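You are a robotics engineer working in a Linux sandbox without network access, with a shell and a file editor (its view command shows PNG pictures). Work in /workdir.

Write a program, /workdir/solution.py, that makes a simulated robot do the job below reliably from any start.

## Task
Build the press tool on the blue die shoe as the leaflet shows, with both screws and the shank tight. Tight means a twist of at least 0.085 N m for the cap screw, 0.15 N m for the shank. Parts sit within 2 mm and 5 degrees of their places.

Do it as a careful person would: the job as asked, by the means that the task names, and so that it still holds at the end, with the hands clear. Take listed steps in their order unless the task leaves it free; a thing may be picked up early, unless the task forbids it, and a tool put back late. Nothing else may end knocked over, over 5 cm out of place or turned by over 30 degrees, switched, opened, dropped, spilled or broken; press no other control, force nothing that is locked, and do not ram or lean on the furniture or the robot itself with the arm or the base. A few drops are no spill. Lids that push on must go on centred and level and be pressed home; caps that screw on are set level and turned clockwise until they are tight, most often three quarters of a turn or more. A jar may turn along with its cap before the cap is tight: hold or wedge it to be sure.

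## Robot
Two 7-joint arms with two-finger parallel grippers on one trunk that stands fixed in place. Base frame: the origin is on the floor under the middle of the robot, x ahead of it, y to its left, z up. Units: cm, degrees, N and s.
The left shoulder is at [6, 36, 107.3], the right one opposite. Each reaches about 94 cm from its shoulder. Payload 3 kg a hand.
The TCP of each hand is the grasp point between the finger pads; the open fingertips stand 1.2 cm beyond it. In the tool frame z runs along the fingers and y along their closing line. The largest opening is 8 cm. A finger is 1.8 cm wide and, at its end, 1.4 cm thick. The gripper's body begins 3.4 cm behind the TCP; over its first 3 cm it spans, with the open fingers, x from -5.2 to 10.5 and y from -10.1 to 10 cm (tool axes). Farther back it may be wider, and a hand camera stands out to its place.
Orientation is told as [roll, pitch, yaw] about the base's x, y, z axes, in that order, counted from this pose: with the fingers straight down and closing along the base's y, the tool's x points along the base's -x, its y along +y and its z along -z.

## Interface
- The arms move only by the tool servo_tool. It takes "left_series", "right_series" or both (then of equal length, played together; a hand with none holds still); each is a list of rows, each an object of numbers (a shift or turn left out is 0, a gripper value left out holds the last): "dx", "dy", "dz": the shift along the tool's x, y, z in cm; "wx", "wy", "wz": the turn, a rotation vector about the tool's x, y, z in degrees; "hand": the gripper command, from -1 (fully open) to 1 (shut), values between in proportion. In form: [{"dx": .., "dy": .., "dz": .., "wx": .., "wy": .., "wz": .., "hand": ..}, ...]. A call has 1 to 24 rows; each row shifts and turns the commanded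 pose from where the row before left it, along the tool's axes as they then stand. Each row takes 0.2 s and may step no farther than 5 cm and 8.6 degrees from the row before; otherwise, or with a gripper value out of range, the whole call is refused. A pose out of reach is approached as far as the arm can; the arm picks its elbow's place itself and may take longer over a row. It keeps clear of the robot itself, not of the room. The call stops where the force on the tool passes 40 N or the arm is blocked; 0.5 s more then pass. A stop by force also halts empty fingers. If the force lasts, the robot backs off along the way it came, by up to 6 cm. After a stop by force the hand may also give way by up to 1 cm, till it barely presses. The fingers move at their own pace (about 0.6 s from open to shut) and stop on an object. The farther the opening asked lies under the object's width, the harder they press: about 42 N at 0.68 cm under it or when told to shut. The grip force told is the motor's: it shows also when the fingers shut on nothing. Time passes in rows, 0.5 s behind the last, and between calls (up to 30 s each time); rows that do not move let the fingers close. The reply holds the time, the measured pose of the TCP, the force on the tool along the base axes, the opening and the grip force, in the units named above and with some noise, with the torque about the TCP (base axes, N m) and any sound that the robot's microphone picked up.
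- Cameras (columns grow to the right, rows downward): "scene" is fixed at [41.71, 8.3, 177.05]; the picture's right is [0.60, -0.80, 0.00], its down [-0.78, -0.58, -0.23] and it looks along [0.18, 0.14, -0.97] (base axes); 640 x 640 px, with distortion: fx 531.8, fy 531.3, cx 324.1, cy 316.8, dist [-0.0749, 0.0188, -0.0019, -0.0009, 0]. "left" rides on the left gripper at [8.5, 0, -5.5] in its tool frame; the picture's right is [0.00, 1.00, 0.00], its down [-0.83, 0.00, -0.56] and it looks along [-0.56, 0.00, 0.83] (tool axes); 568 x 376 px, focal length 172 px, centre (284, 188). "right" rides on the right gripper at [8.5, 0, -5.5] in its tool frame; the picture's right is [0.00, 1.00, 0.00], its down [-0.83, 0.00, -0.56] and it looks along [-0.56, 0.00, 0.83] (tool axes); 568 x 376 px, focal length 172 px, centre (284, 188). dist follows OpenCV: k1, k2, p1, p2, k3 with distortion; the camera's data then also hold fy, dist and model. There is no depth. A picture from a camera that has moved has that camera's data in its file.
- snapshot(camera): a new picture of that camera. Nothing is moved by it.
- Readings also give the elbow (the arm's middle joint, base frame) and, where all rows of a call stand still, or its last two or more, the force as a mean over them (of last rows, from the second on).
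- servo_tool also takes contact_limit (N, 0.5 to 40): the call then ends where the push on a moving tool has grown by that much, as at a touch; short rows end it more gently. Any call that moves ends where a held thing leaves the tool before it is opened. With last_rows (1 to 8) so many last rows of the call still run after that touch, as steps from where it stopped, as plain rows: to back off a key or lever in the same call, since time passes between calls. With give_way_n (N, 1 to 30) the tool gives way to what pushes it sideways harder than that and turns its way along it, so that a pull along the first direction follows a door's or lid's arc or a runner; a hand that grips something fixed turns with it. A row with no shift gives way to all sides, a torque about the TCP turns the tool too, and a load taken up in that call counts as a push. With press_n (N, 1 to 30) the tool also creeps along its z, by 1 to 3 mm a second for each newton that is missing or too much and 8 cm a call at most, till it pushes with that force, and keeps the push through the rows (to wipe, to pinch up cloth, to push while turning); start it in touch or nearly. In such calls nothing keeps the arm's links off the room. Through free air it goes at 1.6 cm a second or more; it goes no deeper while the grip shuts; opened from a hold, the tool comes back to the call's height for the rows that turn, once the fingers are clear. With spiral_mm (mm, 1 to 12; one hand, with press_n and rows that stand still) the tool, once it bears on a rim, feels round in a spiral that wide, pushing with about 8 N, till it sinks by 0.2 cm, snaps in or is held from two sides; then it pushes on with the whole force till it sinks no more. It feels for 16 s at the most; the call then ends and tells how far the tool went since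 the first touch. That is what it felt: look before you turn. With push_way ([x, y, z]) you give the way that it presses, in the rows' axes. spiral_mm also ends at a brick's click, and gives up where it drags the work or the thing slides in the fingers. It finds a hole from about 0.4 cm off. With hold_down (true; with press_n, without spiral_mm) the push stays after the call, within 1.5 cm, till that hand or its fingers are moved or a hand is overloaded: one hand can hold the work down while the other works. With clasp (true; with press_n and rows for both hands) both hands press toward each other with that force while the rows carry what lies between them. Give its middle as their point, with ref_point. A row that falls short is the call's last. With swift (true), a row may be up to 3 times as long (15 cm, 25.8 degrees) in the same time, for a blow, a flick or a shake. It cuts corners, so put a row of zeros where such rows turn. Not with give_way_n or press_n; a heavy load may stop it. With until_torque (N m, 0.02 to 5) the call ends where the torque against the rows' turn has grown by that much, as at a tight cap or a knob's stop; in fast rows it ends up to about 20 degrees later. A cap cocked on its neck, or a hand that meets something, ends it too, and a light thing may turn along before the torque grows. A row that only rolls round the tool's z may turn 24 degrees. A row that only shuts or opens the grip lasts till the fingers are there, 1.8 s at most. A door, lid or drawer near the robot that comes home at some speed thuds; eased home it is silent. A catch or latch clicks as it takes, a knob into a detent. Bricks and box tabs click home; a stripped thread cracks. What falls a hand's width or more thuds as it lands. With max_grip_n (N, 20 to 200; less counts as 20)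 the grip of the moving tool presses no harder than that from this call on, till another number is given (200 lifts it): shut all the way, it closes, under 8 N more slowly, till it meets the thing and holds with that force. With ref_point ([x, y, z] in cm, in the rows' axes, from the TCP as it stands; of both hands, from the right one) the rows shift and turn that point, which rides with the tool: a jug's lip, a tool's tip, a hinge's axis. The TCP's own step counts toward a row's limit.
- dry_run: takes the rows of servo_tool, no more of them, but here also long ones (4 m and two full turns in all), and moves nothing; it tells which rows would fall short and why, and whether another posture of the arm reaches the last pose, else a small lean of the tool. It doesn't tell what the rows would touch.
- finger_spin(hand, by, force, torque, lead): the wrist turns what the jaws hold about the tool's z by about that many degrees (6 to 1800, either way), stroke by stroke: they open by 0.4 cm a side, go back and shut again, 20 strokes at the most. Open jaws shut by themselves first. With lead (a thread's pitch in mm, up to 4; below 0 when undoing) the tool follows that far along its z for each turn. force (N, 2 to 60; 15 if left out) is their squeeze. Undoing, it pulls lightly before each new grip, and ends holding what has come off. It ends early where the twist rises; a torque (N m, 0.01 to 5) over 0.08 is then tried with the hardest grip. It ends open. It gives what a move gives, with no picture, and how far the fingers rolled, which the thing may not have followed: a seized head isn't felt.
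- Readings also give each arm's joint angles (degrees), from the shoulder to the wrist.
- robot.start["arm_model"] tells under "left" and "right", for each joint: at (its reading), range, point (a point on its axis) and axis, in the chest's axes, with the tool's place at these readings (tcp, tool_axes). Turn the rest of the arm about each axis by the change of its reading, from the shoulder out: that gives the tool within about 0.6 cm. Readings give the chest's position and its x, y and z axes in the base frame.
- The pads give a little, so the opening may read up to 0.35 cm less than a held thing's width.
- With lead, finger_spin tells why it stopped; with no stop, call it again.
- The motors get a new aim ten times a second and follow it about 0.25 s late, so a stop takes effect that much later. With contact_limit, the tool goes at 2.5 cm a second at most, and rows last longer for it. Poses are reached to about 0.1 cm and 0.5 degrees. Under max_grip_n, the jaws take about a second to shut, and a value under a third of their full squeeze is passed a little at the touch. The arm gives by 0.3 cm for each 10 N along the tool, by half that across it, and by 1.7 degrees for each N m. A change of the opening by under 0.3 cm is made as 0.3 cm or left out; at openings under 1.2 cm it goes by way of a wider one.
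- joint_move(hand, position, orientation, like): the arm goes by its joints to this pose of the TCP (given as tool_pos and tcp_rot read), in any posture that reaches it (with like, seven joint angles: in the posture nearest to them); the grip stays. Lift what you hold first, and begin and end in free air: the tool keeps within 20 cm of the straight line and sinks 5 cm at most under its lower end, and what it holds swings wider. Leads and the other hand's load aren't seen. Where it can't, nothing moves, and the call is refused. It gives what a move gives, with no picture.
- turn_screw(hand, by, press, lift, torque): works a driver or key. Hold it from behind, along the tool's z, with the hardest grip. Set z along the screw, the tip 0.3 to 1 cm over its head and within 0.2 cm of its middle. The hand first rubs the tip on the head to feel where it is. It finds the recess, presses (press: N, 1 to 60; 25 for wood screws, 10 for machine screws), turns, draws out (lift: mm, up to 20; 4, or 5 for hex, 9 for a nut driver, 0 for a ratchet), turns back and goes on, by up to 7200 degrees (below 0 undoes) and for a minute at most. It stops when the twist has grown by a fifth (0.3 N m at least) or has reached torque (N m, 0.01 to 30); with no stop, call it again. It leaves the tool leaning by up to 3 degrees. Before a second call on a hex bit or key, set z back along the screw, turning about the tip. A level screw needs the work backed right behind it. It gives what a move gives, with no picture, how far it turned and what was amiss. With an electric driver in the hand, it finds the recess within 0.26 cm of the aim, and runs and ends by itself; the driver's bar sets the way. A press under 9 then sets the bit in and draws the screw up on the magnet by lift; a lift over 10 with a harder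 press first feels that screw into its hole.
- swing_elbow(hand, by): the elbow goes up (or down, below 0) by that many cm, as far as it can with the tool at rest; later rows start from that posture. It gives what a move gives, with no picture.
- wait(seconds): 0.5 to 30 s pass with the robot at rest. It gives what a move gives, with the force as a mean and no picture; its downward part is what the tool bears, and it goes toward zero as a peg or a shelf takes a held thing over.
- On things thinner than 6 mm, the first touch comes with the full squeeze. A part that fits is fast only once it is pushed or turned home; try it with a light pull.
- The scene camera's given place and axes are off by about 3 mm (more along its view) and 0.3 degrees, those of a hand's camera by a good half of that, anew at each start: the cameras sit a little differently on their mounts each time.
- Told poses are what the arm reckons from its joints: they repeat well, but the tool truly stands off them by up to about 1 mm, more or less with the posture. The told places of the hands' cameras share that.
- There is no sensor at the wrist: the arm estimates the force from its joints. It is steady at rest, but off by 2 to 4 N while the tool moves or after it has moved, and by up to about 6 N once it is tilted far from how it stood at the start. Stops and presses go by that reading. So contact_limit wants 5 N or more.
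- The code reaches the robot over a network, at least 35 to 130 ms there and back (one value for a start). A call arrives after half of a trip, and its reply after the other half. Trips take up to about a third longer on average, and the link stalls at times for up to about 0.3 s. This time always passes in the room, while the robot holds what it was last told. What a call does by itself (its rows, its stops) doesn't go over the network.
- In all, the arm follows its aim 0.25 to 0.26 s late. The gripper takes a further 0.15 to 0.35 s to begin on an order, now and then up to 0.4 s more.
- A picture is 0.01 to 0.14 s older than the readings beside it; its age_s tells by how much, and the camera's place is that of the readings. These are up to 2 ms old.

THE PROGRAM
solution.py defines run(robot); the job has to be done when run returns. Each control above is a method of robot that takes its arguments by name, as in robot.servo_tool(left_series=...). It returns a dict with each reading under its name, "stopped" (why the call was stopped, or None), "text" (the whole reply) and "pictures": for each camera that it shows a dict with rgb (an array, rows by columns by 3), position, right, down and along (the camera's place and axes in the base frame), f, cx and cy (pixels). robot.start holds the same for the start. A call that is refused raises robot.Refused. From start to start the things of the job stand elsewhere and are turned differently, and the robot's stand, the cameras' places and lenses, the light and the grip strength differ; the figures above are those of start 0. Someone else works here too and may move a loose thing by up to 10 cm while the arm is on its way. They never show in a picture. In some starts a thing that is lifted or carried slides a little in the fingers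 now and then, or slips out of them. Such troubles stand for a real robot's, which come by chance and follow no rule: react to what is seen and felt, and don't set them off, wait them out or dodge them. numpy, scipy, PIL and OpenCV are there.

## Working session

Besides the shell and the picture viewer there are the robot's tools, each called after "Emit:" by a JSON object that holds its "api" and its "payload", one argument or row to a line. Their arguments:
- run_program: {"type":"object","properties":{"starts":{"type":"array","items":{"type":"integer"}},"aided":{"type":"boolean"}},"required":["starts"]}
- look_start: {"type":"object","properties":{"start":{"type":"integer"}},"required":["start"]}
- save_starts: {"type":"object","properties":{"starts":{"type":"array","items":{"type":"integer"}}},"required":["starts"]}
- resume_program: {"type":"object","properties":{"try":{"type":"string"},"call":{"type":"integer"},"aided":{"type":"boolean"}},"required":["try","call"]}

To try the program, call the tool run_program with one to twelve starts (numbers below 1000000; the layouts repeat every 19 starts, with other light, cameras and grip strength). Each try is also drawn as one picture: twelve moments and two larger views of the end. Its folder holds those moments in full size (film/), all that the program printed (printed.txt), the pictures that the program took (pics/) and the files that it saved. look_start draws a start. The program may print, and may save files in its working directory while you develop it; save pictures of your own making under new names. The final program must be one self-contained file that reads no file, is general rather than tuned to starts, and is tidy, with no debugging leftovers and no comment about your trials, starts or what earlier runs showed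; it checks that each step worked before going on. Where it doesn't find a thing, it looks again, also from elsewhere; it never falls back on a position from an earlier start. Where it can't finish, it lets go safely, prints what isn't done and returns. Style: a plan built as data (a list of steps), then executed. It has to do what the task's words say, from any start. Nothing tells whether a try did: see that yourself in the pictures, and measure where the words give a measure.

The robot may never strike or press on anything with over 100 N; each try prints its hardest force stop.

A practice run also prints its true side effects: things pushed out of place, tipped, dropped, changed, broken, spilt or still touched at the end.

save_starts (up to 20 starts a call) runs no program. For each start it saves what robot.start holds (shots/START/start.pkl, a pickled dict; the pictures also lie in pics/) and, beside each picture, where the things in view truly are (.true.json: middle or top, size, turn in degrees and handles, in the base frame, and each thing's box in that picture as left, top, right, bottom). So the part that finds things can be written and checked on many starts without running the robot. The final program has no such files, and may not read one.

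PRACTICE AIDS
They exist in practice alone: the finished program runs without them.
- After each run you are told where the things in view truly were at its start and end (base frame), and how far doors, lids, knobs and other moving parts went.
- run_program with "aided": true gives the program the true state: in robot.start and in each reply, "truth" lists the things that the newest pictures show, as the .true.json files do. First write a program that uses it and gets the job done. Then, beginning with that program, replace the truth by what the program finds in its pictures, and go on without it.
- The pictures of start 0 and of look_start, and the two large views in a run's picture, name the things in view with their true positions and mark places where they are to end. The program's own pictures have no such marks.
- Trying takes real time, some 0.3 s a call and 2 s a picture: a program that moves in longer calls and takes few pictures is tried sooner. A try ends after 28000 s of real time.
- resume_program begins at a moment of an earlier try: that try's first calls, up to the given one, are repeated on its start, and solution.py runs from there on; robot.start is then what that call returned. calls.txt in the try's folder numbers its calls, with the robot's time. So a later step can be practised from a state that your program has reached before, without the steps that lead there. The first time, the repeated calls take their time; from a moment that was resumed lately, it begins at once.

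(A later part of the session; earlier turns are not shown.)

View /tmp/m.png

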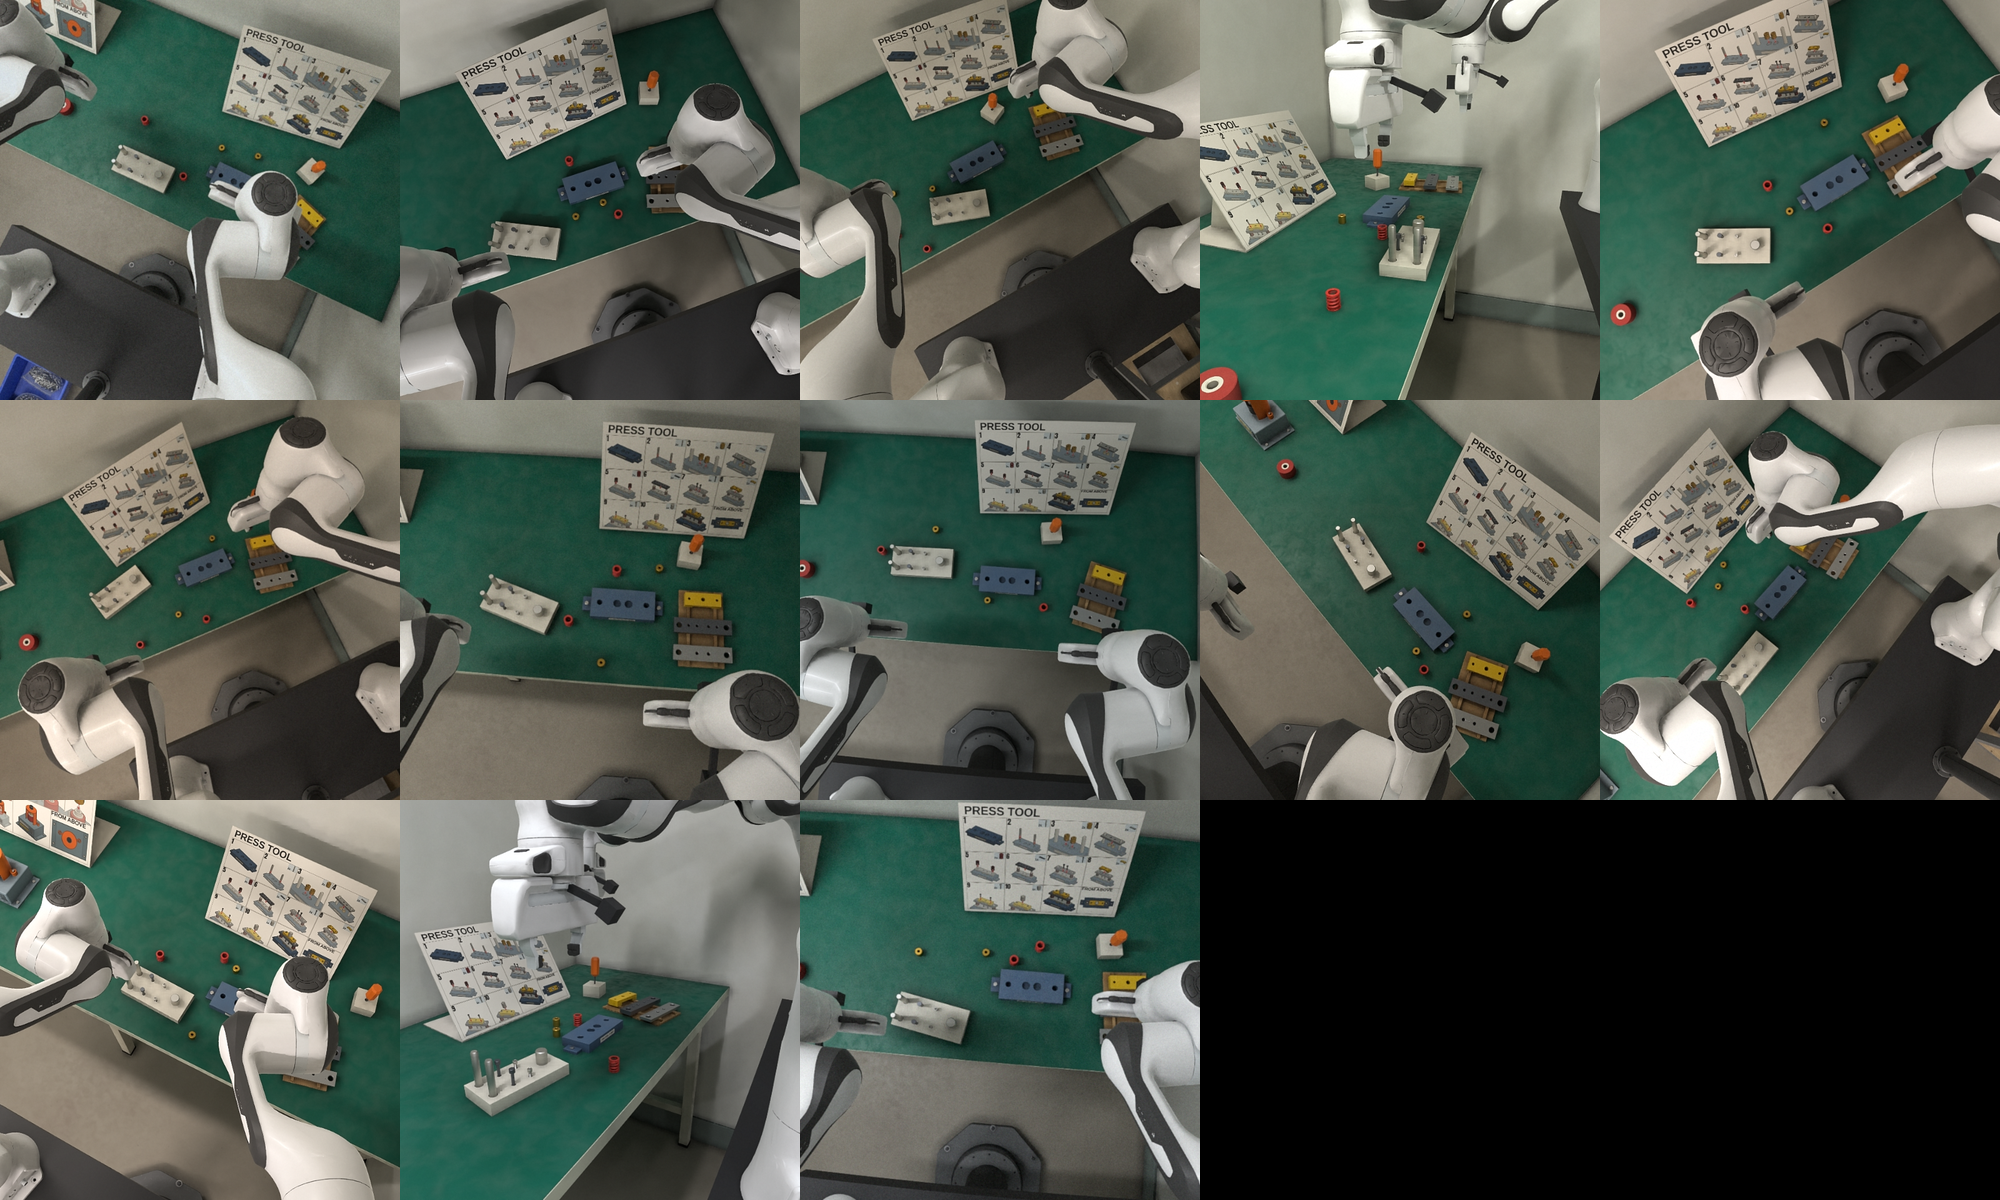

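```bash
cd /workdir; mkdir -p dev; cat > dev/geo.py <<'E'
import numpy as np, cv2, json, pickle
from PIL import Image
def load(path):
    c=json.load(open(path.replace('.png','.json')))
    for k in ('position','right','down','along','dist'):
        if k in c: c[k]=np.array(c[k],float)
    c['rgb']=np.array(Image.open(path).convert('RGB'))
    return c
def axes(c):
    M=np.array([c['right'],c['down'],c['along']],float)
    u,_,v=np.linalg.svd(M); return u@v
def proj(c,P):
    q=(np.asarray(P,float)-c['position'])@axes(c).T
    x,y=q[...,0]/q[...,2],q[...,1]/q[...,2]
    if 'dist' in c:
        k1,k2,p1,p2,k3=c['dist'];r=x*x+y*y;g=1+k1*r+k2*r*r+k3*r**3
        x,y=x*g+2*p1*x*y+p2*(r+2*x*x),y*g+p1*(r+2*y*y)+2*p2*x*y
    return np.stack([c['cx']+c['f']*x,c['cy']+c.get('fy',c['f'])*y],-1)
def ray(c,uv):
    uv=np.asarray(uv,float)
    K=np.array([[c['f'],0,c['cx']],[0,c.get('fy',c['f']),c['cy']],[0,0,1]])
    n=cv2.undistortPoints(uv.reshape(-1,1,2),K,c.get('dist',np.zeros(5))).reshape(uv.shape)
    return np.concatenate([n,np.ones(n.shape[:-1]+(1,))],-1)@axes(c)
def onz(c,uv,z):
    d=ray(c,uv); return c['position']+d*((z-c['position'][2])/d[...,2:])
E
python3 - <<'E'
import sys; sys.path.insert(0,'/workdir/dev')
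from geo import *
c=load('/workdir/shots/0/pics/000_scene.png')
print(onz(c,[[365,196],[538,305]],74)); print(onz(c,[[377,323],[430,360]],76.5)); print(onz(c,[[572,366]],77))
for z in (95,100,105): print(onz(c,[[423,64],[640,190]],z))
E
```

```text
[[ 87.15343351  31.46262458  74.        ]
 [ 88.89091365 -10.56981166  74.        ]]
[[65.68643051 13.40686153 76.5       ]
 [65.85372387  1.03737981 76.5       ]]
[[ 81.17196845 -21.79663163  77.        ]]
[[105.65929498  33.5901373   95.        ]
 [107.84138536 -10.6149635   95.        ]]
[[101.76232392  32.04899548 100.        ]
 [103.8114411   -9.4623149  100.        ]]
[[ 97.86535287  30.50785366 105.        ]
 [ 99.78149684  -8.3096663  105.        ]]
```

```bash
cd /workdir; cat > dev/base0.py <<'E'
import numpy as np, cv2, json, pickle, time
from scipy.spatial.transform import Rotation as Rot
R0=np.diag([-1.,1,-1])
def rpy(r=0,p=0,y=0): return Rot.from_euler('xyz',[r,p,y],degrees=True).as_matrix()@R0
class B:
    def __init__(s,robot): s.r=robot; s.last=robot.start; s.n=0
    def pose(s,h): return np.array(s.last[h+'_tool_pos'],float), rpy(*s.last[h+'_tcp_rot'])
    def call(s,name,**k):
        o=getattr(s.r,name)(**k); s.last=o if 'left_tool_pos' in o else s.last; return o
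    def rows(s,h,p,R,step=4,ang=8,hand=None):
        p0,Ra=s.pose(h); p=np.array(p,float)
        rv=Rot.from_matrix(Ra.T@R).as_rotvec(degrees=True)
        n=int(max(1,np.ceil(np.linalg.norm(p-p0)/step),np.ceil(np.linalg.norm(rv)/ang)))
        out=[]
        for i in range(n):
            Ri=Ra@Rot.from_rotvec(rv*i/n,degrees=True).as_matrix()
            d=Ri.T@(p-p0)/n
            r=dict(zip(('dx','dy','dz','wx','wy','wz'),map(float,[*d,*(rv/n)])))
            if hand is not None: r['hand']=hand
            out.append(r)
        return out
    def go(s,h,p,R,step=4,hand=None,**k):
        rows=s.rows(h,p,R,step,hand=hand)
        for i in range(0,len(rows),24):
            o=s.call('servo_tool',**{h+'_series':rows[i:i+24]},**k)
            if o['stopped']: print('STOP',o['stopped']);break
        s.show(h,'go %s'%np.round(p,2))
        return o
    def show(s,h,t=''):
        o=s.last
        print(t,'t',o['time_s'],o[h+'_tool_pos'],o[h+'_tcp_rot'],'F',o[h+'_contact_force'],'T',o[h+'_ft_torque'],'w',o[h+'_grip_width'],o[h+'_finger_force'])
    def snap(s,c):
        return s.call('snapshot',camera=c)['pictures'][c]
E
cat dev/base0.py > solution.py; cat >> solution.py <<'E'
def run(robot):
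    b=B(robot)
    print(dir(robot))
    o=b.go('right',[60,5,105],rpy(0,-30,0)); print(o['text']); print(o.keys(), list(o['pictures']))
    o=b.call('snapshot',camera='right'); print(o['text'], o.keys())
    R=rpy(0,-42,2); up=np.array([.5,0,.866]); n=np.array([-.866,0,.5])
    for v,ys in ((23,(26,16,5,-5)),(15,(-5,5,16,26)),(8,(26,16,5,-5))):
        for y in ys:
            tgt=np.array([88.4-0.04*y,y,74])+up*v
            cam=tgt+n*11
            b.go('right',cam-R@[8.5,0,-5.5],R)
            b.snap('right')
    b.go('right',[66,7,100],rpy())
    for p,yaw in (([68,7.2,84],0),([68,7.2,80],0),([66,7,92],0),([58,-15,92],0),([57,-15,80],0),([64,-15,80],0),([70,-15,81],0),([68,-22,81],0),([70,-22,95],0),([56,36,95],0),([58,36,87],0),([58,31,83],0)):
        b.go('right',p,rpy(0,0,yaw)); b.snap('right')
        if p[1]==-22 and p[2]==95: b.go('left',[40,75,105],rpy())
E
```

```text
(no output)
```

Emit:
{"api": "run_program", "payload": {
  "starts": [0],
  "aided": true
}}

```text
start 0: the program ran to its end; ended at 38 s after 52 calls; force stops 0; side effects: none; picture: runs/002_start0/film.png
truly, at the start (base frame, cm): guide pillar middle [57.5, 43.9, 79.3], turned -85.0 degrees; die bush middle [51.7, 11.9, 75.1], turned 88.0 degrees; die spring middle [82.4, 13.4, 75.5], turned 114.0 degrees; punch middle [57.8, 39.4, 77.3], turned -85.0 degrees; guide pillar middle [52.7, 43.5, 79.3], turned -85.0 degrees; die bush middle [60.2, 19.7, 75.1], turned 7.0 degrees; die spring middle [74.3, 20.2, 75.5], turned 88.0 degrees; punch middle [53.0, 39.0, 77.3], turned -85.0 degrees; stripper plate middle [53.4, -15.1, 75.8], turned -91.0 degrees; punch plate middle [60.6, -15.2, 76.0], turned -91.0 degrees; clamp bridge middle [67.8, -15.3,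 76.3], turned -91.0 degrees; cap screw middle [58.1, 35.4, 76.7], turned -85.0 degrees; cap screw middle [53.3, 35.0, 76.7], turned -85.0 degrees; shank middle [56.1, 30.2, 77.6], turned -85.0 degrees; white tool block middle [55.7, 36.2, 75.3], turned -85.0 degrees; new wheel middle [65.0, 72.0, 75.6], turned -90.0 degrees
truly, at the end (base frame, cm): guide pillar middle [57.5, 43.9, 79.3], turned -85.0 degrees; die bush middle [51.7, 11.9, 75.1], turned 88.0 degrees; die spring middle [82.4, 13.4, 75.5], turned 114.0 degrees; punch middle [57.8, 39.4, 77.3], turned -85.0 degrees; guide pillar middle [52.7, 43.5, 79.3], turned -85.0 degrees; die bush middle [60.2, 19.7, 75.1], turned 7.0 degrees; die spring middle [74.3, 20.2, 75.5], turned 88.0 degrees; punch middle [53.0, 39.0, 77.3], turned -85.0 degrees; stripper plate middle [53.4, -15.1, 75.8], turned -91.0 degrees; punch plate middle [60.6, -15.2, 76.0], turned -91.0 degrees; clamp bridge middle [67.8, -15.3, 76.3], turned -91.0 degrees; cap screw middle [58.1, 35.4, 76.7], turned -85.0 degrees; cap screw middle [53.3, 35.0, 76.7], turned -85.0 degrees; shank middle [56.1, 30.2, 77.6], turned -85.0 degrees; white tool block middle [55.7, 36.2, 75.3], turned -85.0 degrees; new wheel middle [65.0, 72.0, 75.6], turned -90.0 degrees
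.17, 0.06, -0.17] w 8.01 0.0
go [96.16  5.35 94.09] t 9.8 [85.09, 7.79, 100.13] [0.3, -38.3, 1.4] F [0.4, 1.9, 2.6] T [-0.15, 0.23, -0.21] w 8.01 0.0
go [95.72 16.35 94.09] t 10.7 [85.09, 7.74, 100.08] [0.2, -38.2, 1.4] F [0.7, 1.6, 2.4] T [-0.11, 0.24, -0.17] w 8.01 0.0
go [95.32 26.35 94.09] t 11.6 [85.09, 7.74, 100.08] [0.2, -38.2, 1.4] F [0.8, 1.6, 2.4] T [-0.12, 0.24, -0.18] w 8.01 0.1
go [91.82 26.35 88.03] t 12.6 [85.1, 7.88, 99.86] [0.3, -38.3, 1.4] F [0.4, 2.7, 0.1] T [-0.16, 0.08, -0.16] w 8.01 0.0
go [92.22 16.35 88.03] t 13.5 [85.04, 7.99, 99.62] [0.4, -38.3, 1.3] F [1.3, 1.3, 1.3] T [0.02, 0.26, -0.04] w 8.01 0.1
go [92.66  5.35 88.03] t 14.6 [85.19, 7.83, 99.33] [0.4, -38.4, 1.4] F [0.3, 2.0, 1.6] T [-0.13, 0.21, -0.19] w 8.01 0.2
go [93.06 -4.65 88.03] t 16.2 [89.7, 0.35, 92.77] [0.3, -40.9, 1.7] F [0.0, 2.3, 2.3] T [-0.22, 0.17, -0.29] w 8.01 0.0
go [ 66   7 100] t 18.4 [66.0, 6.97, 99.81] [-0.2, -0.2, 0.0] F [-1.2, 1.6, -2.1] T [-0.14, -0.09, -0.08] w 8.01 0.1
go [68.   7.2 84. ] t 19.9 [67.93, 7.2, 83.99] [0.0, 0.3, 0.0] F [-0.2, 0.9, -1.2] T [-0.04, -0.01, -0.05] w 8.01 0.1
go [68.   7.2 80. ] t 21.0 [68.01, 7.25, 80.05] [0.0, 0.2, 0.0] F [0.5, 1.7, 0.0] T [-0.15, 0.0, 0.02] w 8.01 0.1
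go [66  7 92] t 22.6 [65.96, 6.93, 92.01] [0.2, -0.1, 0.0] F [-0.2, 0.3, -0.8] T [-0.06, -0.04, -0.09] w 8.01 0.0
go [ 58 -15  92] t 24.5 [57.95, -14.84, 92.01] [0.4, -0.2, 0.0] F [-2.5, 1.4, -1.5] T [-0.05, -0.23, -0.01] w 8.01 0.0
go [ 57 -15  80] t 26.0 [56.96, -15.16, 80.07] [-0.5, 0.1, -0.1] F [-0.2, 1.4, 0.0] T [-0.18, 0.02, -0.08] w 8.01 0.0
go [ 64 -15  80] t 27.1 [64.03, -15.02, 79.96] [0.0, 0.3, -0.1] F [-0.1, 0.2, 0.8] T [-0.17, -0.1, -0.15] w 8.01 0.1
go [ 70 -15  81] t 28.2 [70.02, -15.0, 81.04] [-0.1, -0.2, 0.0] F [0.1, 2.3, 0.8] T [-0.36, 0.02, -0.15] w 8.01 0.0
go [ 68 -22  81] t 29.3 [67.9, -21.97, 80.97] [0.4, 0.0, 0.1] F [-0.9, 2.3, 1.5] T [-0.36, 0.02, -0.12] w 8.01 0.0
go [ 70 -22  95] t 30.8 [69.97, -21.94, 94.96] [-0.4, 0.0, 0.1] F [-0.8, 1.7, -0.4] T [-0.25, -0.11, -0.02] w 8.01 0.1
go [ 40  75 105] t 32.9 [40.04, 74.97, 105.02] [-0.2, 0.0, 0.0] F [0.0, -0.4, 0.4] T [0.01, 0.0, 0.05] w 8.01 0.1
go [56 36 95] t 36.6 [58.82, 24.41, 95.09] [0.1, -0.1, -0.2] F [0.0, 1.3, -0.3] T [-0.14, -0.08, -0.05] w 8.01 0.1
go [58 36 87] t 37.5 [58.74, 24.52, 94.99] [0.1, -0.1, -0.2] F [-0.1, 0.7, 0.4] T [-0.04, -0.11, -0.03] w 8.01 0.0
go [58 31 83] t 38.3 [58.5, 24.9, 93.97] [0.1, -0.1, -0.2] F [-1.5, 2.1, -0.3] T [-0.25, -0.24, -0.04] w 8.01 0.0
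```

```bash
cd /workdir; ls runs/002_start0 runs/002_start0/pics | head -30; head -60 runs/002_start0/printed.txt | cut -c1-600; head -5 runs/002_start0/calls.txt | cut -c1-300
```

```text
runs/002_start0:
calls.txt
film
film.png
pics
printed.txt
solution.py

runs/002_start0/pics:
000_left.json
000_left.png
000_right.json
000_right.png
000_scene.json
000_scene.png
002_right.json
002_right.png
004_right.json
004_right.png
006_right.json
006_right.png
009_right.json
009_right.png
011_right.json
011_right.png
013_right.json
013_right.png
015_right.json
015_right.png
017_right.json
['Refused', '__class__', '__delattr__', '__dict__', '__dir__', '__doc__', '__eq__', '__firstlineno__', '__format__', '__ge__', '__getattr__', '__getattribute__', '__getstate__', '__gt__', '__hash__', '__init__', '__init_subclass__', '__le__', '__lt__', '__module__', '__ne__', '__new__', '__reduce__', '__reduce_ex__', '__repr__', '__setattr__', '__sizeof__', '__static_attributes__', '__str__', '__subclasshook__', '__weakref__', '_answer', '_n', 'start']
go [ 60   5 105] t 1.8 [59.97, 4.97, 105.0] [0.1, -29.9, 0.0] F [0.0, 1.7, 0.7] T [-0.15, 0.12, -0.18] w 8.01 0.1
time_s: 1.8
left_tool_pos: [44.72, 49.74, 100.05]
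left_tcp_rot: [0.0, 0.0, 0.0]
left_contact_force: [-1.2, 0.6, 0.1]
left_ft_torque: [-0.04, -0.15, 0.12]
left_grip_width: 8.01
left_finger_force: 0.0
left_joint angles: [-20.4, -18.1, 0.9, 149.4, 0.3, 48.7, -19.8]
left_elbow: [4.19, 35.2, 139.89]
right_tool_pos: [59.97, 4.97, 105.0]
right_tcp_rot: [0.1, -29.9, 0.0]
right_contact_force: [0.0, 1.7, 0.7]
right_ft_torque: [-0.15, 0.12, -0.18]
right_grip_width: 8.01
right_finger_force: 0.1
right_joint angles: [35.2, 14.3, 4.5, 110.2, -34.2, 36.6, 63.9]
right_elbow: [18.5, -26.4, 135.9]
right joints allow a turn about the tool's z of: [60.0, -280.0]
chest position: [-0.01, -0.02, 107.3]
chest axes: [[1.0, 0.0001, 0.0002], [-0.0001, 1.0, 0.0001], [-0.0002, -0.0001, 1.0]]
dict_keys(['stopped', 'text', 'time_s', 'left_tool_pos', 'left_tcp_rot', 'left_contact_force', 'left_ft_torque', 'left_grip_width', 'left_finger_force', 'left_joint angles', 'left_elbow', 'right_tool_pos', 'right_tcp_rot', 'right_contact_force', 'right_ft_torque', 'right_grip_width', 'right_finger_force', 'right_joint angles', 'right_elbow', "right joints allow a turn about the tool's z of", 'chest position', 'chest axes', 'truth', 'pictures']) []
taken dict_keys(['stopped', 'text', 'taken', 'truth', 'pictures'])
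go [ 99.32  26.35 101.02] t 3.9 [78.71, 15.06, 103.07] [0.2, -35.7, 0.7] F [0.3, 2.3, -0.9] T [-0.22, -0.06, -0.2] w 8.01 0.1
go [ 99.72  16.35 101.02] t 4.9 [78.77, 15.0, 103.06] [0.2, -35.9, 0.7] F [0.6, 2.9, -0.6] T [-0.29, 0.01, -0.25] w 8.01 0.1
go [100.16   5.35 101.02] t 6.2 [79.02, 14.83, 103.01] [0.2, -35.9, 0.7] F [-0.8, 2.4, 1.2] T [-0.2, 0.05, -0.21] w 8.01 0.0
go [100.56  -4.65 101.02] t 7.3 [79.8, 14.0, 102.89] [0.4, -36.0, 0.7] F [-1.9, 2.5, 0.8] T [-0.28, -0.02, -0.15] w 8.01 0.0
go [96.56 -4.65 94.09] t 8.9 [85.06, 7.84, 100.09] [0.3, -38.2, 1.4] F [0.1, 2.5, 1.0] T [-0.17, 0.06, -0.17] w 8.01 0.0
go [96.16  5.35 94.09] t 9.8 [85.09, 7.79, 100.13] [0.3, -38.3, 1.4] F [0.4, 1.9, 2.6] T [-0.15, 0.23, -0.21] w 8.01 0.0
go [95.72 16.35 94.09] t 10.7 [85.09, 7.74, 100.08] [0.2, -38.2, 1.4] F [0.7, 1.6, 2.4] T [-0.11, 0.24, -0.17] w 8.01 0.0
go [95.32 26.35 94.09] t 11.6 [85.09, 7.74, 100.08] [0.2, -38.2, 1.4] F [0.8, 1.6, 2.4] T [-0.12, 0.24, -0.18] w 8.01 0.1
go [91.82 26.35 88.03] t 12.6 [85.1, 7.88, 99.86] [0.3, -38.3, 1.4] F [0.4, 2.7, 0.1] T [-0.16, 0.08, -0.16] w 8.01 0.0
go [92.22 16.35 88.03] t 13.5 [85.04, 7.99, 99.62] [0.4, -38.3, 1.3] F [1.3, 1.3, 1.3] T [0.02, 0.26, -0.04] w 8.01 0.1
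go [92.66  5.35 88.03] t 14.6 [85.19, 7.83, 99.33] [0.4, -38.4, 1.4] F [0.3, 2.0, 1.6] T [-0.13, 0.21, -0.19] w 8.01 0.2
go [93.06 -4.65 88.03] t 16.2 [89.7, 0.35, 92.77] [0.3, -40.9, 1.7] F [0.0, 2.3, 2.3] T [-0.22, 0.17, -0.29] w 8.01 0.0
go [ 66   7 100] t 18.4 [66.0, 6.97, 99.81] [-0.2, -0.2, 0.0] F [-1.2, 1.6, -2.1] T [-0.14, -0.09, -0.08] w 8.01 0.1
go [68.   7.2 84. ] t 19.9 [67.93, 7.2, 83.99] [0.0, 0.3, 0.0] F [-0.2, 0.9, -1.2] T [-0.04, -0.01, -0.05] w 8.01 0.1
go [68.   7.2 80. ] t 21.0 [68.01, 7.25, 80.05] [0.0, 0.2, 0.0] F [0.5, 1.7, 0.0] T [-0.15, 0.0, 0.02] w 8.01 0.1
go [66  7 92] t 22.6 [65.96, 6.93, 92.01] [0.2, -0.1, 0.0] F [-0.2, 0.3, -0.8] T [-0.06, -0.04, -0.09] w 8.01 0.0
go [ 58 -15  92] t 24.5 [57.95, -14.84, 92.01] [0.4, -0.2, 0.0] F [-2.5, 1.4, -1.5] T [-0.05, -0.23, -0.01] w 8.01 0.0
go [ 57 -15  80] t 26.0 [56.96, -15.16, 80.07] [-0.5, 0.1, -0.1] F [-0.2, 1.4, 0.0] T [-0.18, 0.02, -0.08] w 8.01 0.0
go [ 64 -15  80] t 27.1 [64.03, -15.02, 79.96] [0.0, 0.3, -0.1] F [-0.1, 0.2, 0.8] T [-0.17, -0.1, -0.15] w 8.01 0.1
go [ 70 -15  81] t 28.2 [70.02, -15.0, 81.04] [-0.1, -0.2, 0.0] F [0.1, 2.3, 0.8] T [-0.36, 0.02, -0.15] w 8.01 0.0
go [ 68 -22  81] t 29.3 [67.9, -21.97, 80.97] [0.4, 0.0, 0.1] F [-0.9, 2.3, 1.5] T [-0.36, 0.02, -0.12] w 8.01 0.0
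go [ 70 -22  95] t 30.8 [69.97, -21.94, 94.96] [-0.4, 0.0, 0.1] F [-0.8, 1.7, -0.4] T [-0.25, -0.11, -0.02] w 8.01 0.1
go [ 40  75 105] t 32.9 [40.04, 74.97, 105.02] [-0.2, 0.0, 0.0] F [0.0, -0.4, 0.4] T [0.01, 0.0, 0.05] w 8.01 0.1
go [56 36 95] t 36.6 [58.82, 24.41, 95.09] [0.1, -0.1, -0.2] F [0.0, 1.3, -0.3] T [-0.14, -0.08, -0.05] w 8.01 0.1
go [58 36 87] t 37.5 [58.74, 24.52, 94.99] [0.1, -0.1, -0.2] F [-0.1, 0.7, 0.4] T [-0.04, -0.11, -0.03] w 8.01 0.0
go [58 31 83] t 38.3 [58.5, 24.9, 93.97] [0.1, -0.1, -0.2] F [-1.5, 2.1, -0.3] T [-0.25, -0.24, -0.04] w 8.01 0.0
1 1.8 s servo_tool
2 1.9 s snapshot
3 3.9 s servo_tool
4 4.0 s snapshot
5 4.9 s servo_tool
```

```bash
cd /workdir; ls runs/002_start0/pics/*.png | xargs -n1 basename | tr '\n' ' '; cat > dev/mont.py <<'E'
import sys
from PIL import Image, ImageDraw
# mont.py out cols scale [crop=l,t,r,b] files...
out,cols,sc=sys.argv[1],int(sys.argv[2]),float(sys.argv[3]); fs=sys.argv[4:]; crop=None
if fs[0].startswith('crop='): crop=tuple(map(int,fs[0][5:].split(','))); fs=fs[1:]
ims=[]
for f in fs:
    im=Image.open(f).convert('RGB')
    if crop: im=im.crop(crop)
    im=im.resize((int(im.width*sc),int(im.height*sc)),Image.LANCZOS)
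    ImageDraw.Draw(im).text((3,3),'/'.join(x for x in f.split('/')[-3:] if x!='pics'),fill=(255,255,0)); ims.append(im)
w=max(i.width for i in ims);h=max(i.height for i in ims)
M=Image.new('RGB',(w*cols,h*((len(ims)+cols-1)//cols)))
for j,im in enumerate(ims): M.paste(im,((j%cols)*w,(j//cols)*h))
M.save(out)
E
python3 dev/mont.py /tmp/m.png 1 2.5 runs/002_start0/pics/025_right.png runs/002_start0/pics/027_right.png
```

```text
000_left.png 000_right.png 000_scene.png 002_right.png 004_right.png 006_right.png 009_right.png 011_right.png 013_right.png 015_right.png 017_right.png 020_right.png 022_right.png 024_right.png 026_right.png 028_right.png 032_right.png 034_right.png 036_right.png 039_right.png 041_right.png 043_right.png 045_right.png 047_right.png 050_right.png 054_right.png 056_right.png 058_right.png Traceback (most recent call last):
  File "/workdir/dev/mont.py", line 8, in <module>
    im=Image.open(f).convert('RGB')
       ~~~~~~~~~~^^^
    fp = builtins.open(filename, "rb")
FileNotFoundError: [Errno 2] No such file or directory: 'runs/002_start0/pics/025_right.png'
```

View /tmp/m.png

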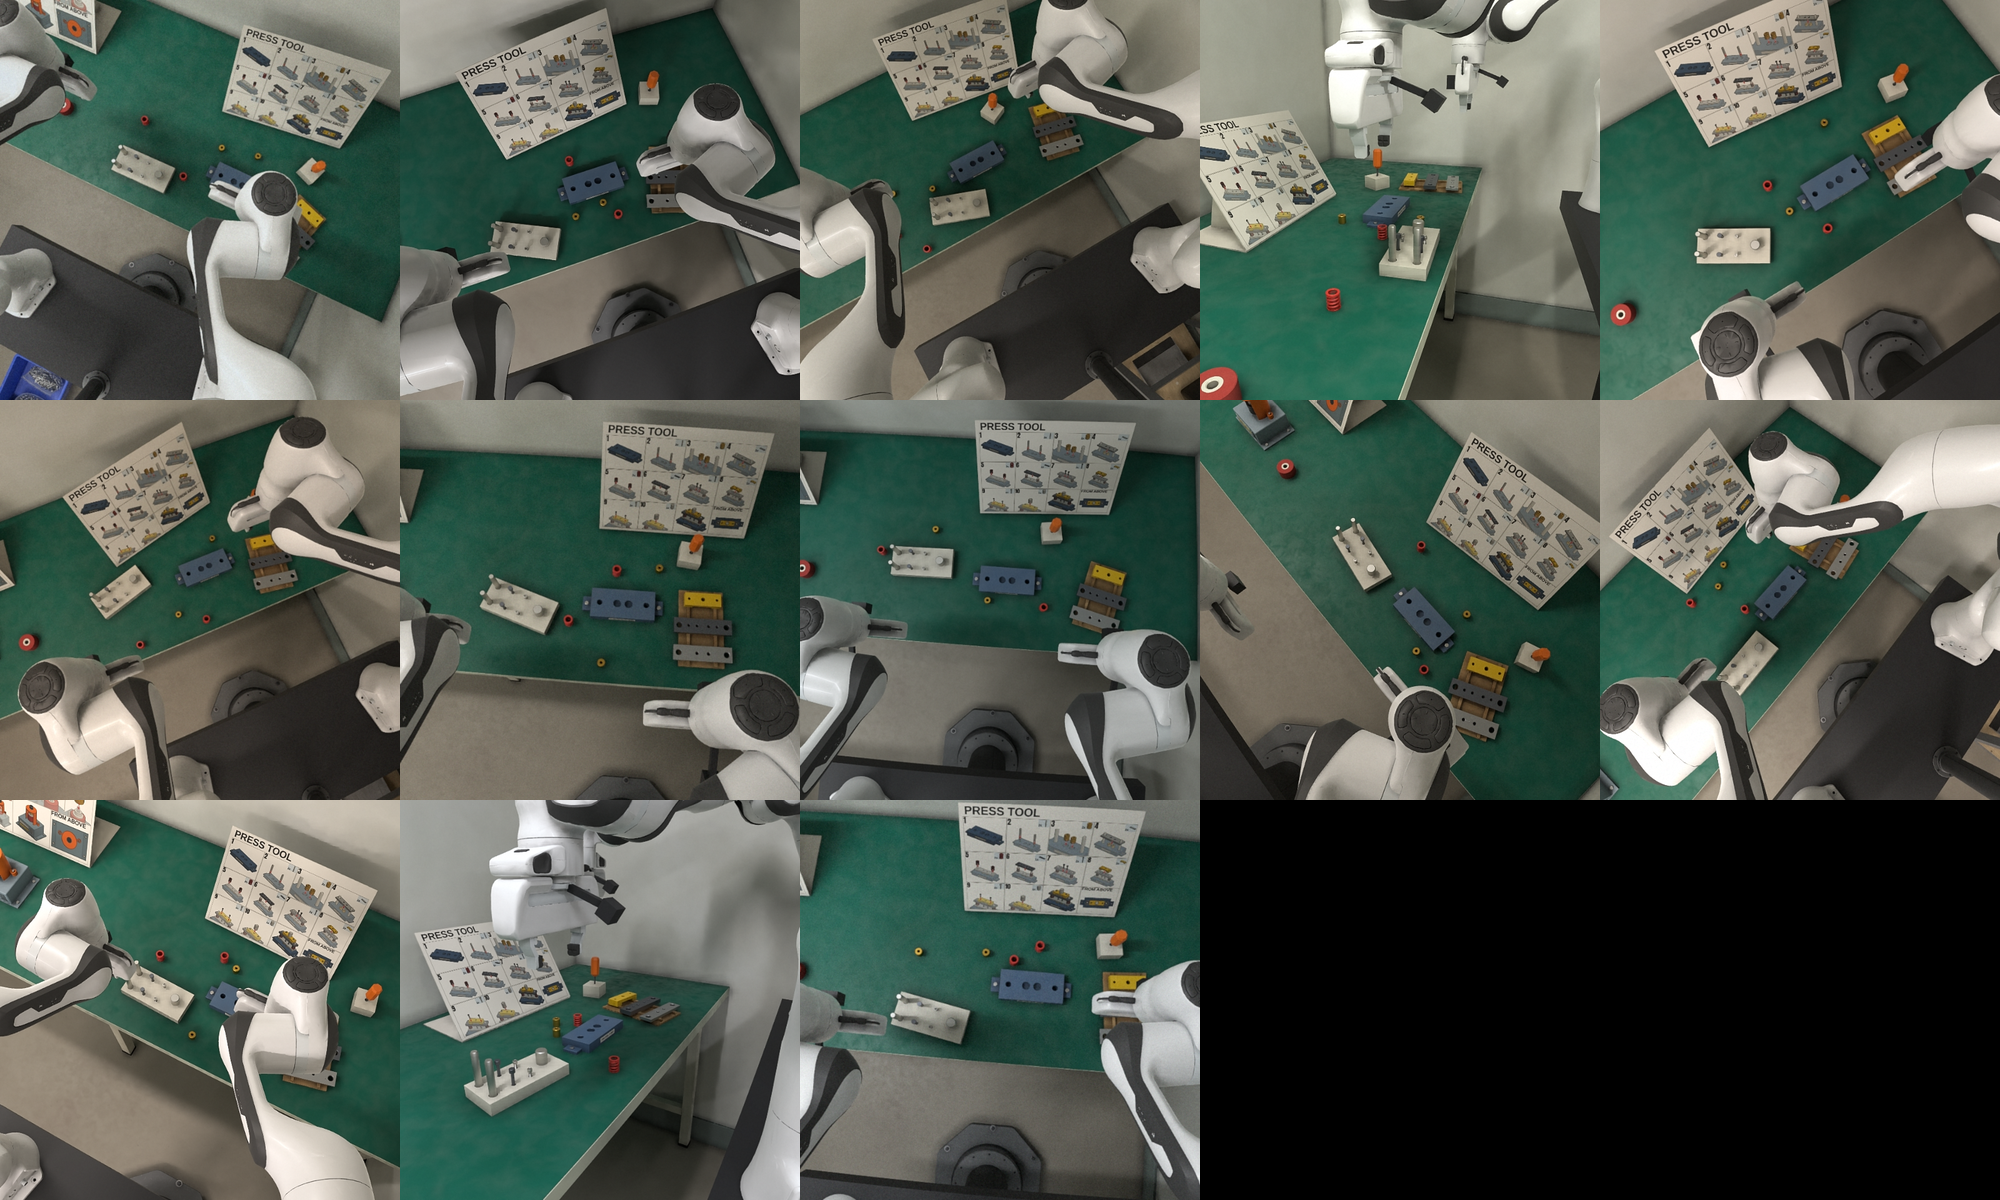

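Emit:
{"api": "save_starts", "payload": {
  "starts": [19,32,33,52,24]
}}

```text
shots/19: start.pkl, pics/000_scene.true.json, pics/000_right.true.json, pics/000_left.true.json
shots/32: start.pkl, pics/000_scene.true.json, pics/000_right.true.json, pics/000_left.true.json
shots/33: start.pkl, pics/000_scene.true.json, pics/000_right.true.json, pics/000_left.true.json
shots/52: start.pkl, pics/000_scene.true.json, pics/000_right.true.json, pics/000_left.true.json
shots/24: start.pkl, pics/000_scene.true.json, pics/000_right.true.json, pics/000_left.true.json
```

```bash
cd /workdir; python3 - <<'E'
import sys; sys.path.insert(0,'/workdir/dev')
from geo import *
for i in (0,19,13,32,14,33,52):
    s=pickle.load(open(f'shots/{i}/start.pkl','rb'))
    print(i,s['left_tool_pos'],s['right_tool_pos'],s['pictures']['scene']['position'],[(t['name'][:8],t['centre'][:2]) for t in json.load(open(f'shots/{i}/pics/000_scene.true.json'))['things'] if t['name'] in('die bush','shank','hex driver')])
ims=[Image.open(f'runs/002_start0/pics/{n}_right.png').rotate(180).crop((0,40,568,376)).resize((1704,1008),Image.LANCZOS) for n in ('022','028')]
M=Image.new('RGB',(1704,2016)); M.paste(ims[0],(0,0)); M.paste(ims[1],(0,1008)); M.save('/tmp/m.png')
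E
```

```text
0 [44.74, 49.76, 100.02] [40.83, -4.13, 107.58] [ 41.71   8.3  177.05] [('die bush', [51.7, 11.9]), ('die bush', [60.2, 19.7]), ('shank', [56.1, 30.2])]
19 [38.18, 41.65, 107.75] [65.59, -1.73, 103.19] [ 38.04  34.25 174.99] [('die bush', [51.7, 11.9]), ('die bush', [60.2, 19.7]), ('shank', [56.1, 30.2]), ('hex driv', [81.0, -21.4])]
13 [57.58, 28.3, 100.58] [55.52, -24.19, 108.15] [ 56.42  -3.34 180.01] [('die bush', [90.9, 20.9]), ('die bush', [69.3, 2.6]), ('shank', [80.0, 18.0])]
32 [34.66, 66.63, 100.69] [53.26, -21.12, 106.55] [ 31.35 -15.36 228.25] [('die bush', [90.9, 20.9]), ('die bush', [69.3, 2.6]), ('shank', [80.0, 18.0])]
14 [41.82, 32.23, 101.06] [57.0, -10.08, 102.95] [ 56.25  -7.27 175.76] [('die bush', [68.5, 1.4]), ('die bush', [85.9, 0.0]), ('shank', [73.6, 26.7]), ('hex driv', [90.6, -20.3])]
33 [43.1, 29.43, 107.25] [64.35, -11.18, 104.46] [ 39.11  50.85 156.73] [('die bush', [68.5, 1.4]), ('die bush', [85.9, 0.0]), ('shank', [73.6, 26.7]), ('hex driv', [90.6, -20.3])]
52 [53.94, 40.9, 106.88] [67.71, -15.62, 101.77] [ 46.4   27.67 172.62] [('die bush', [68.5, 1.4]), ('die bush', [85.9, 0.0]), ('shank', [73.5, 26.7]), ('hex driv', [90.6, -20.3])]
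```

View /tmp/m.png

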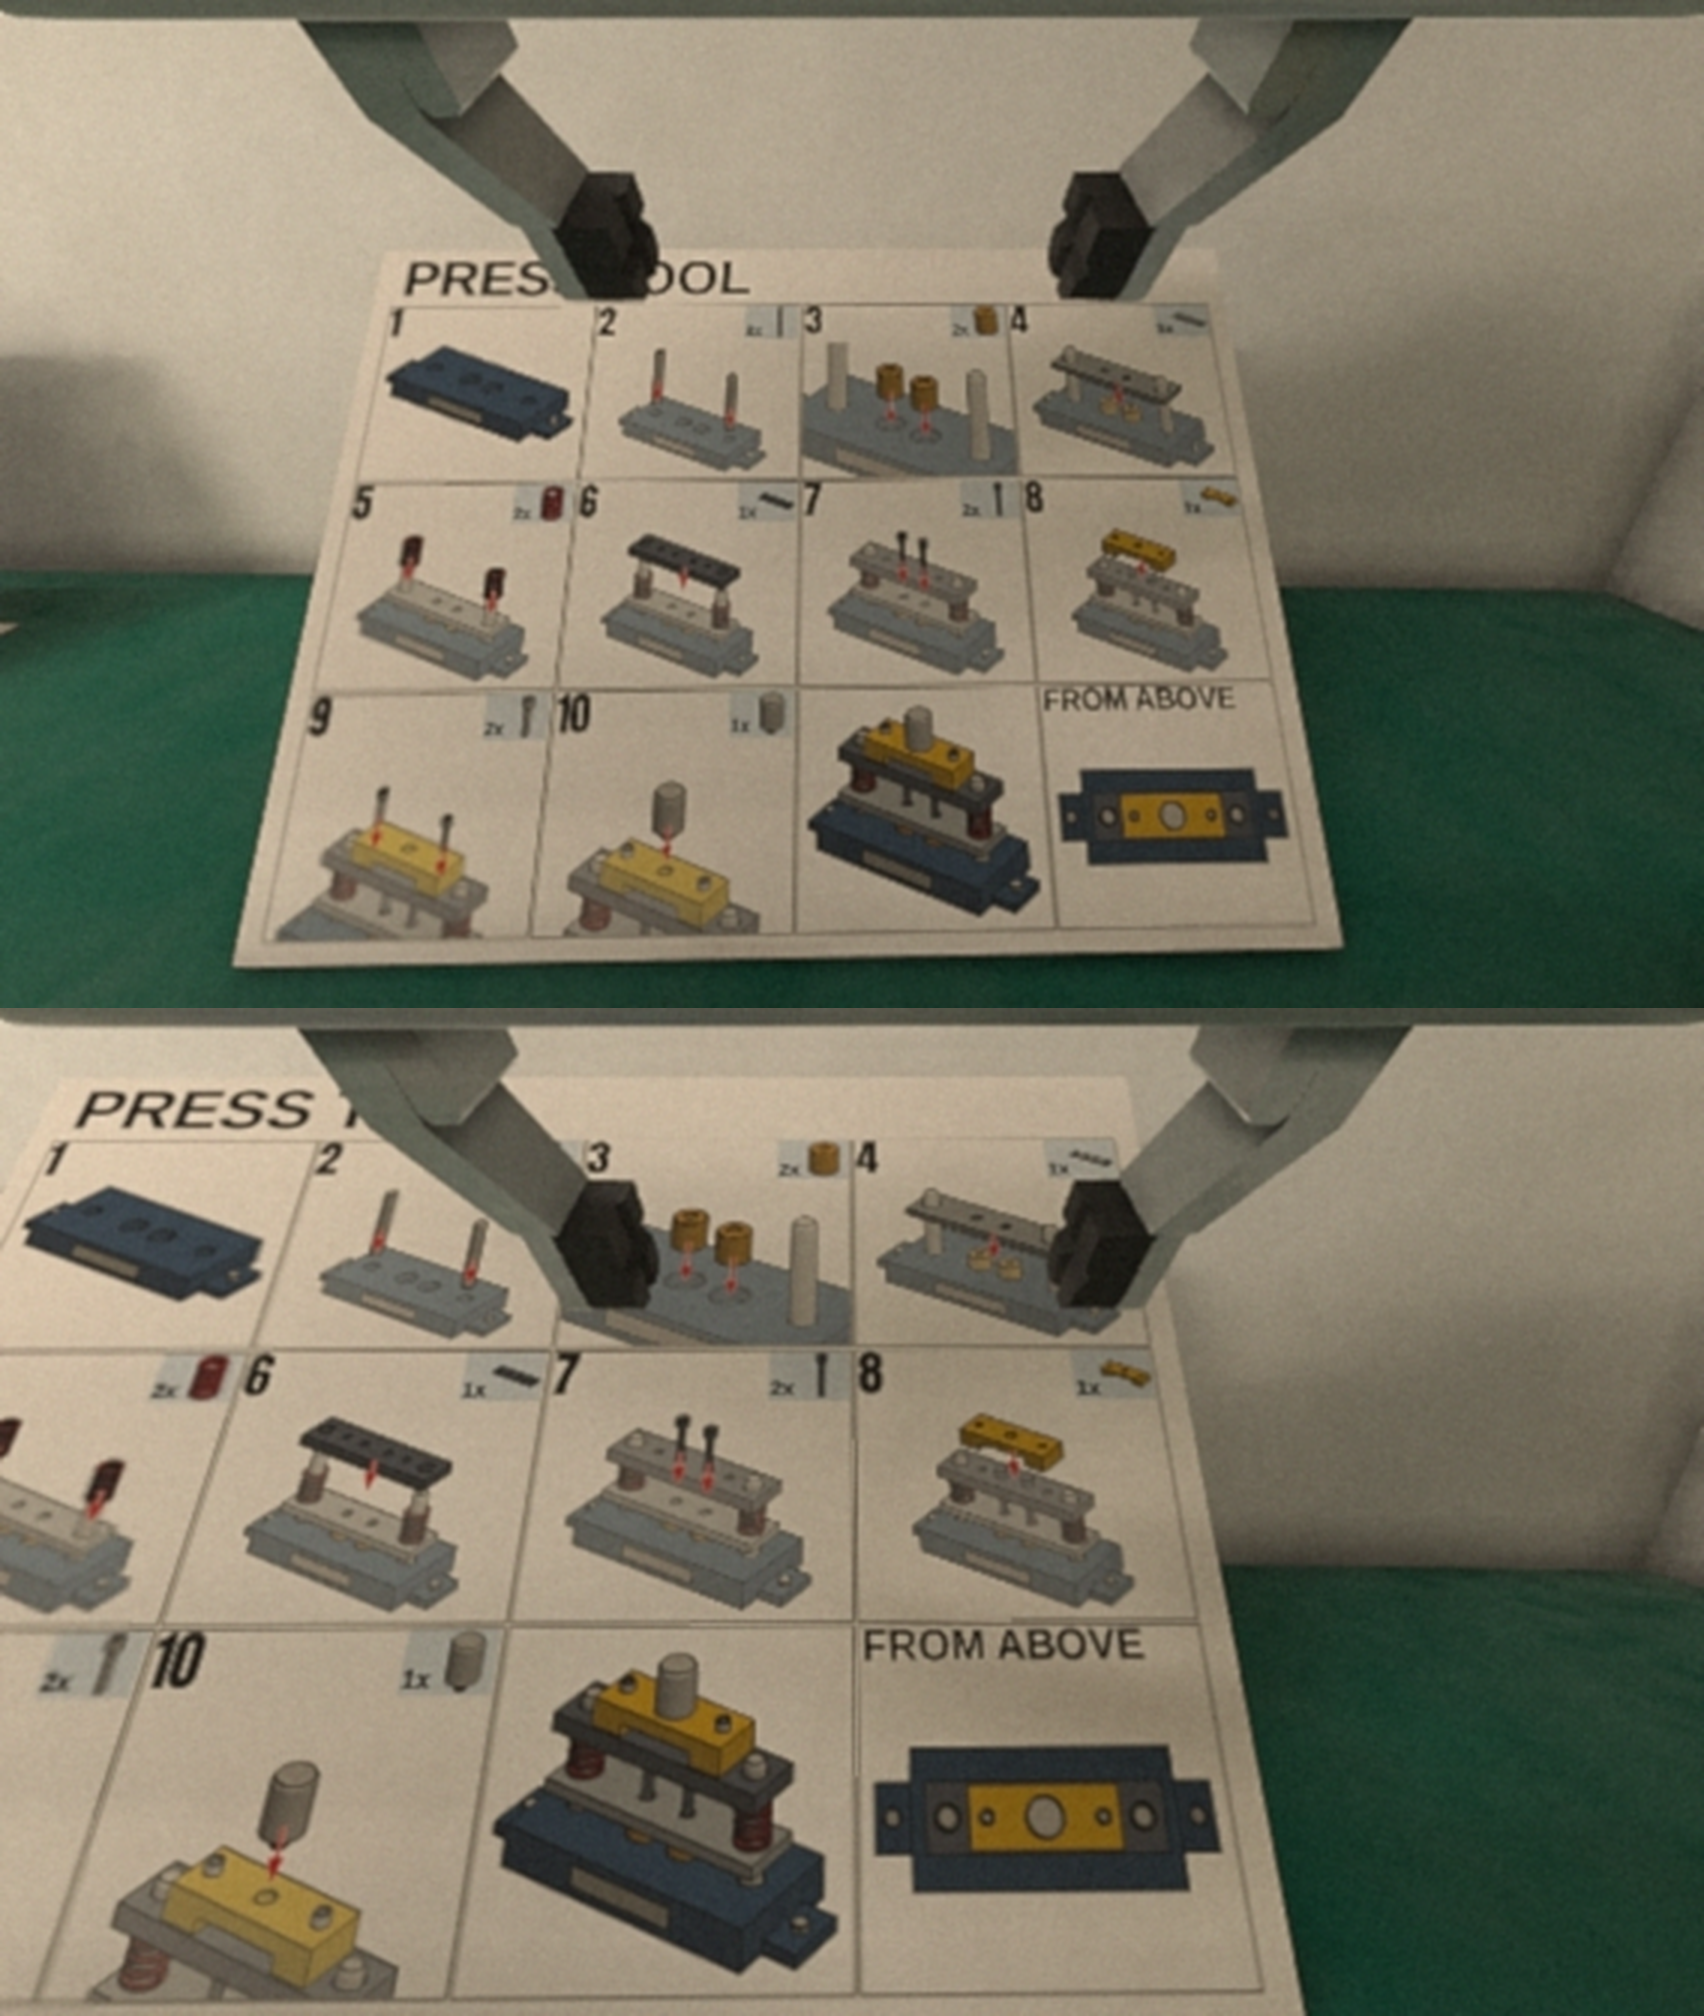

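```bash
cd /workdir; P=runs/002_start0/pics; python3 dev/mont.py /tmp/m.png 2 1.75 crop=0,0,568,335 $P/034_right.png $P/036_right.png $P/041_right.png $P/043_right.png $P/045_right.png $P/047_right.png
```

```text
(no output)
```

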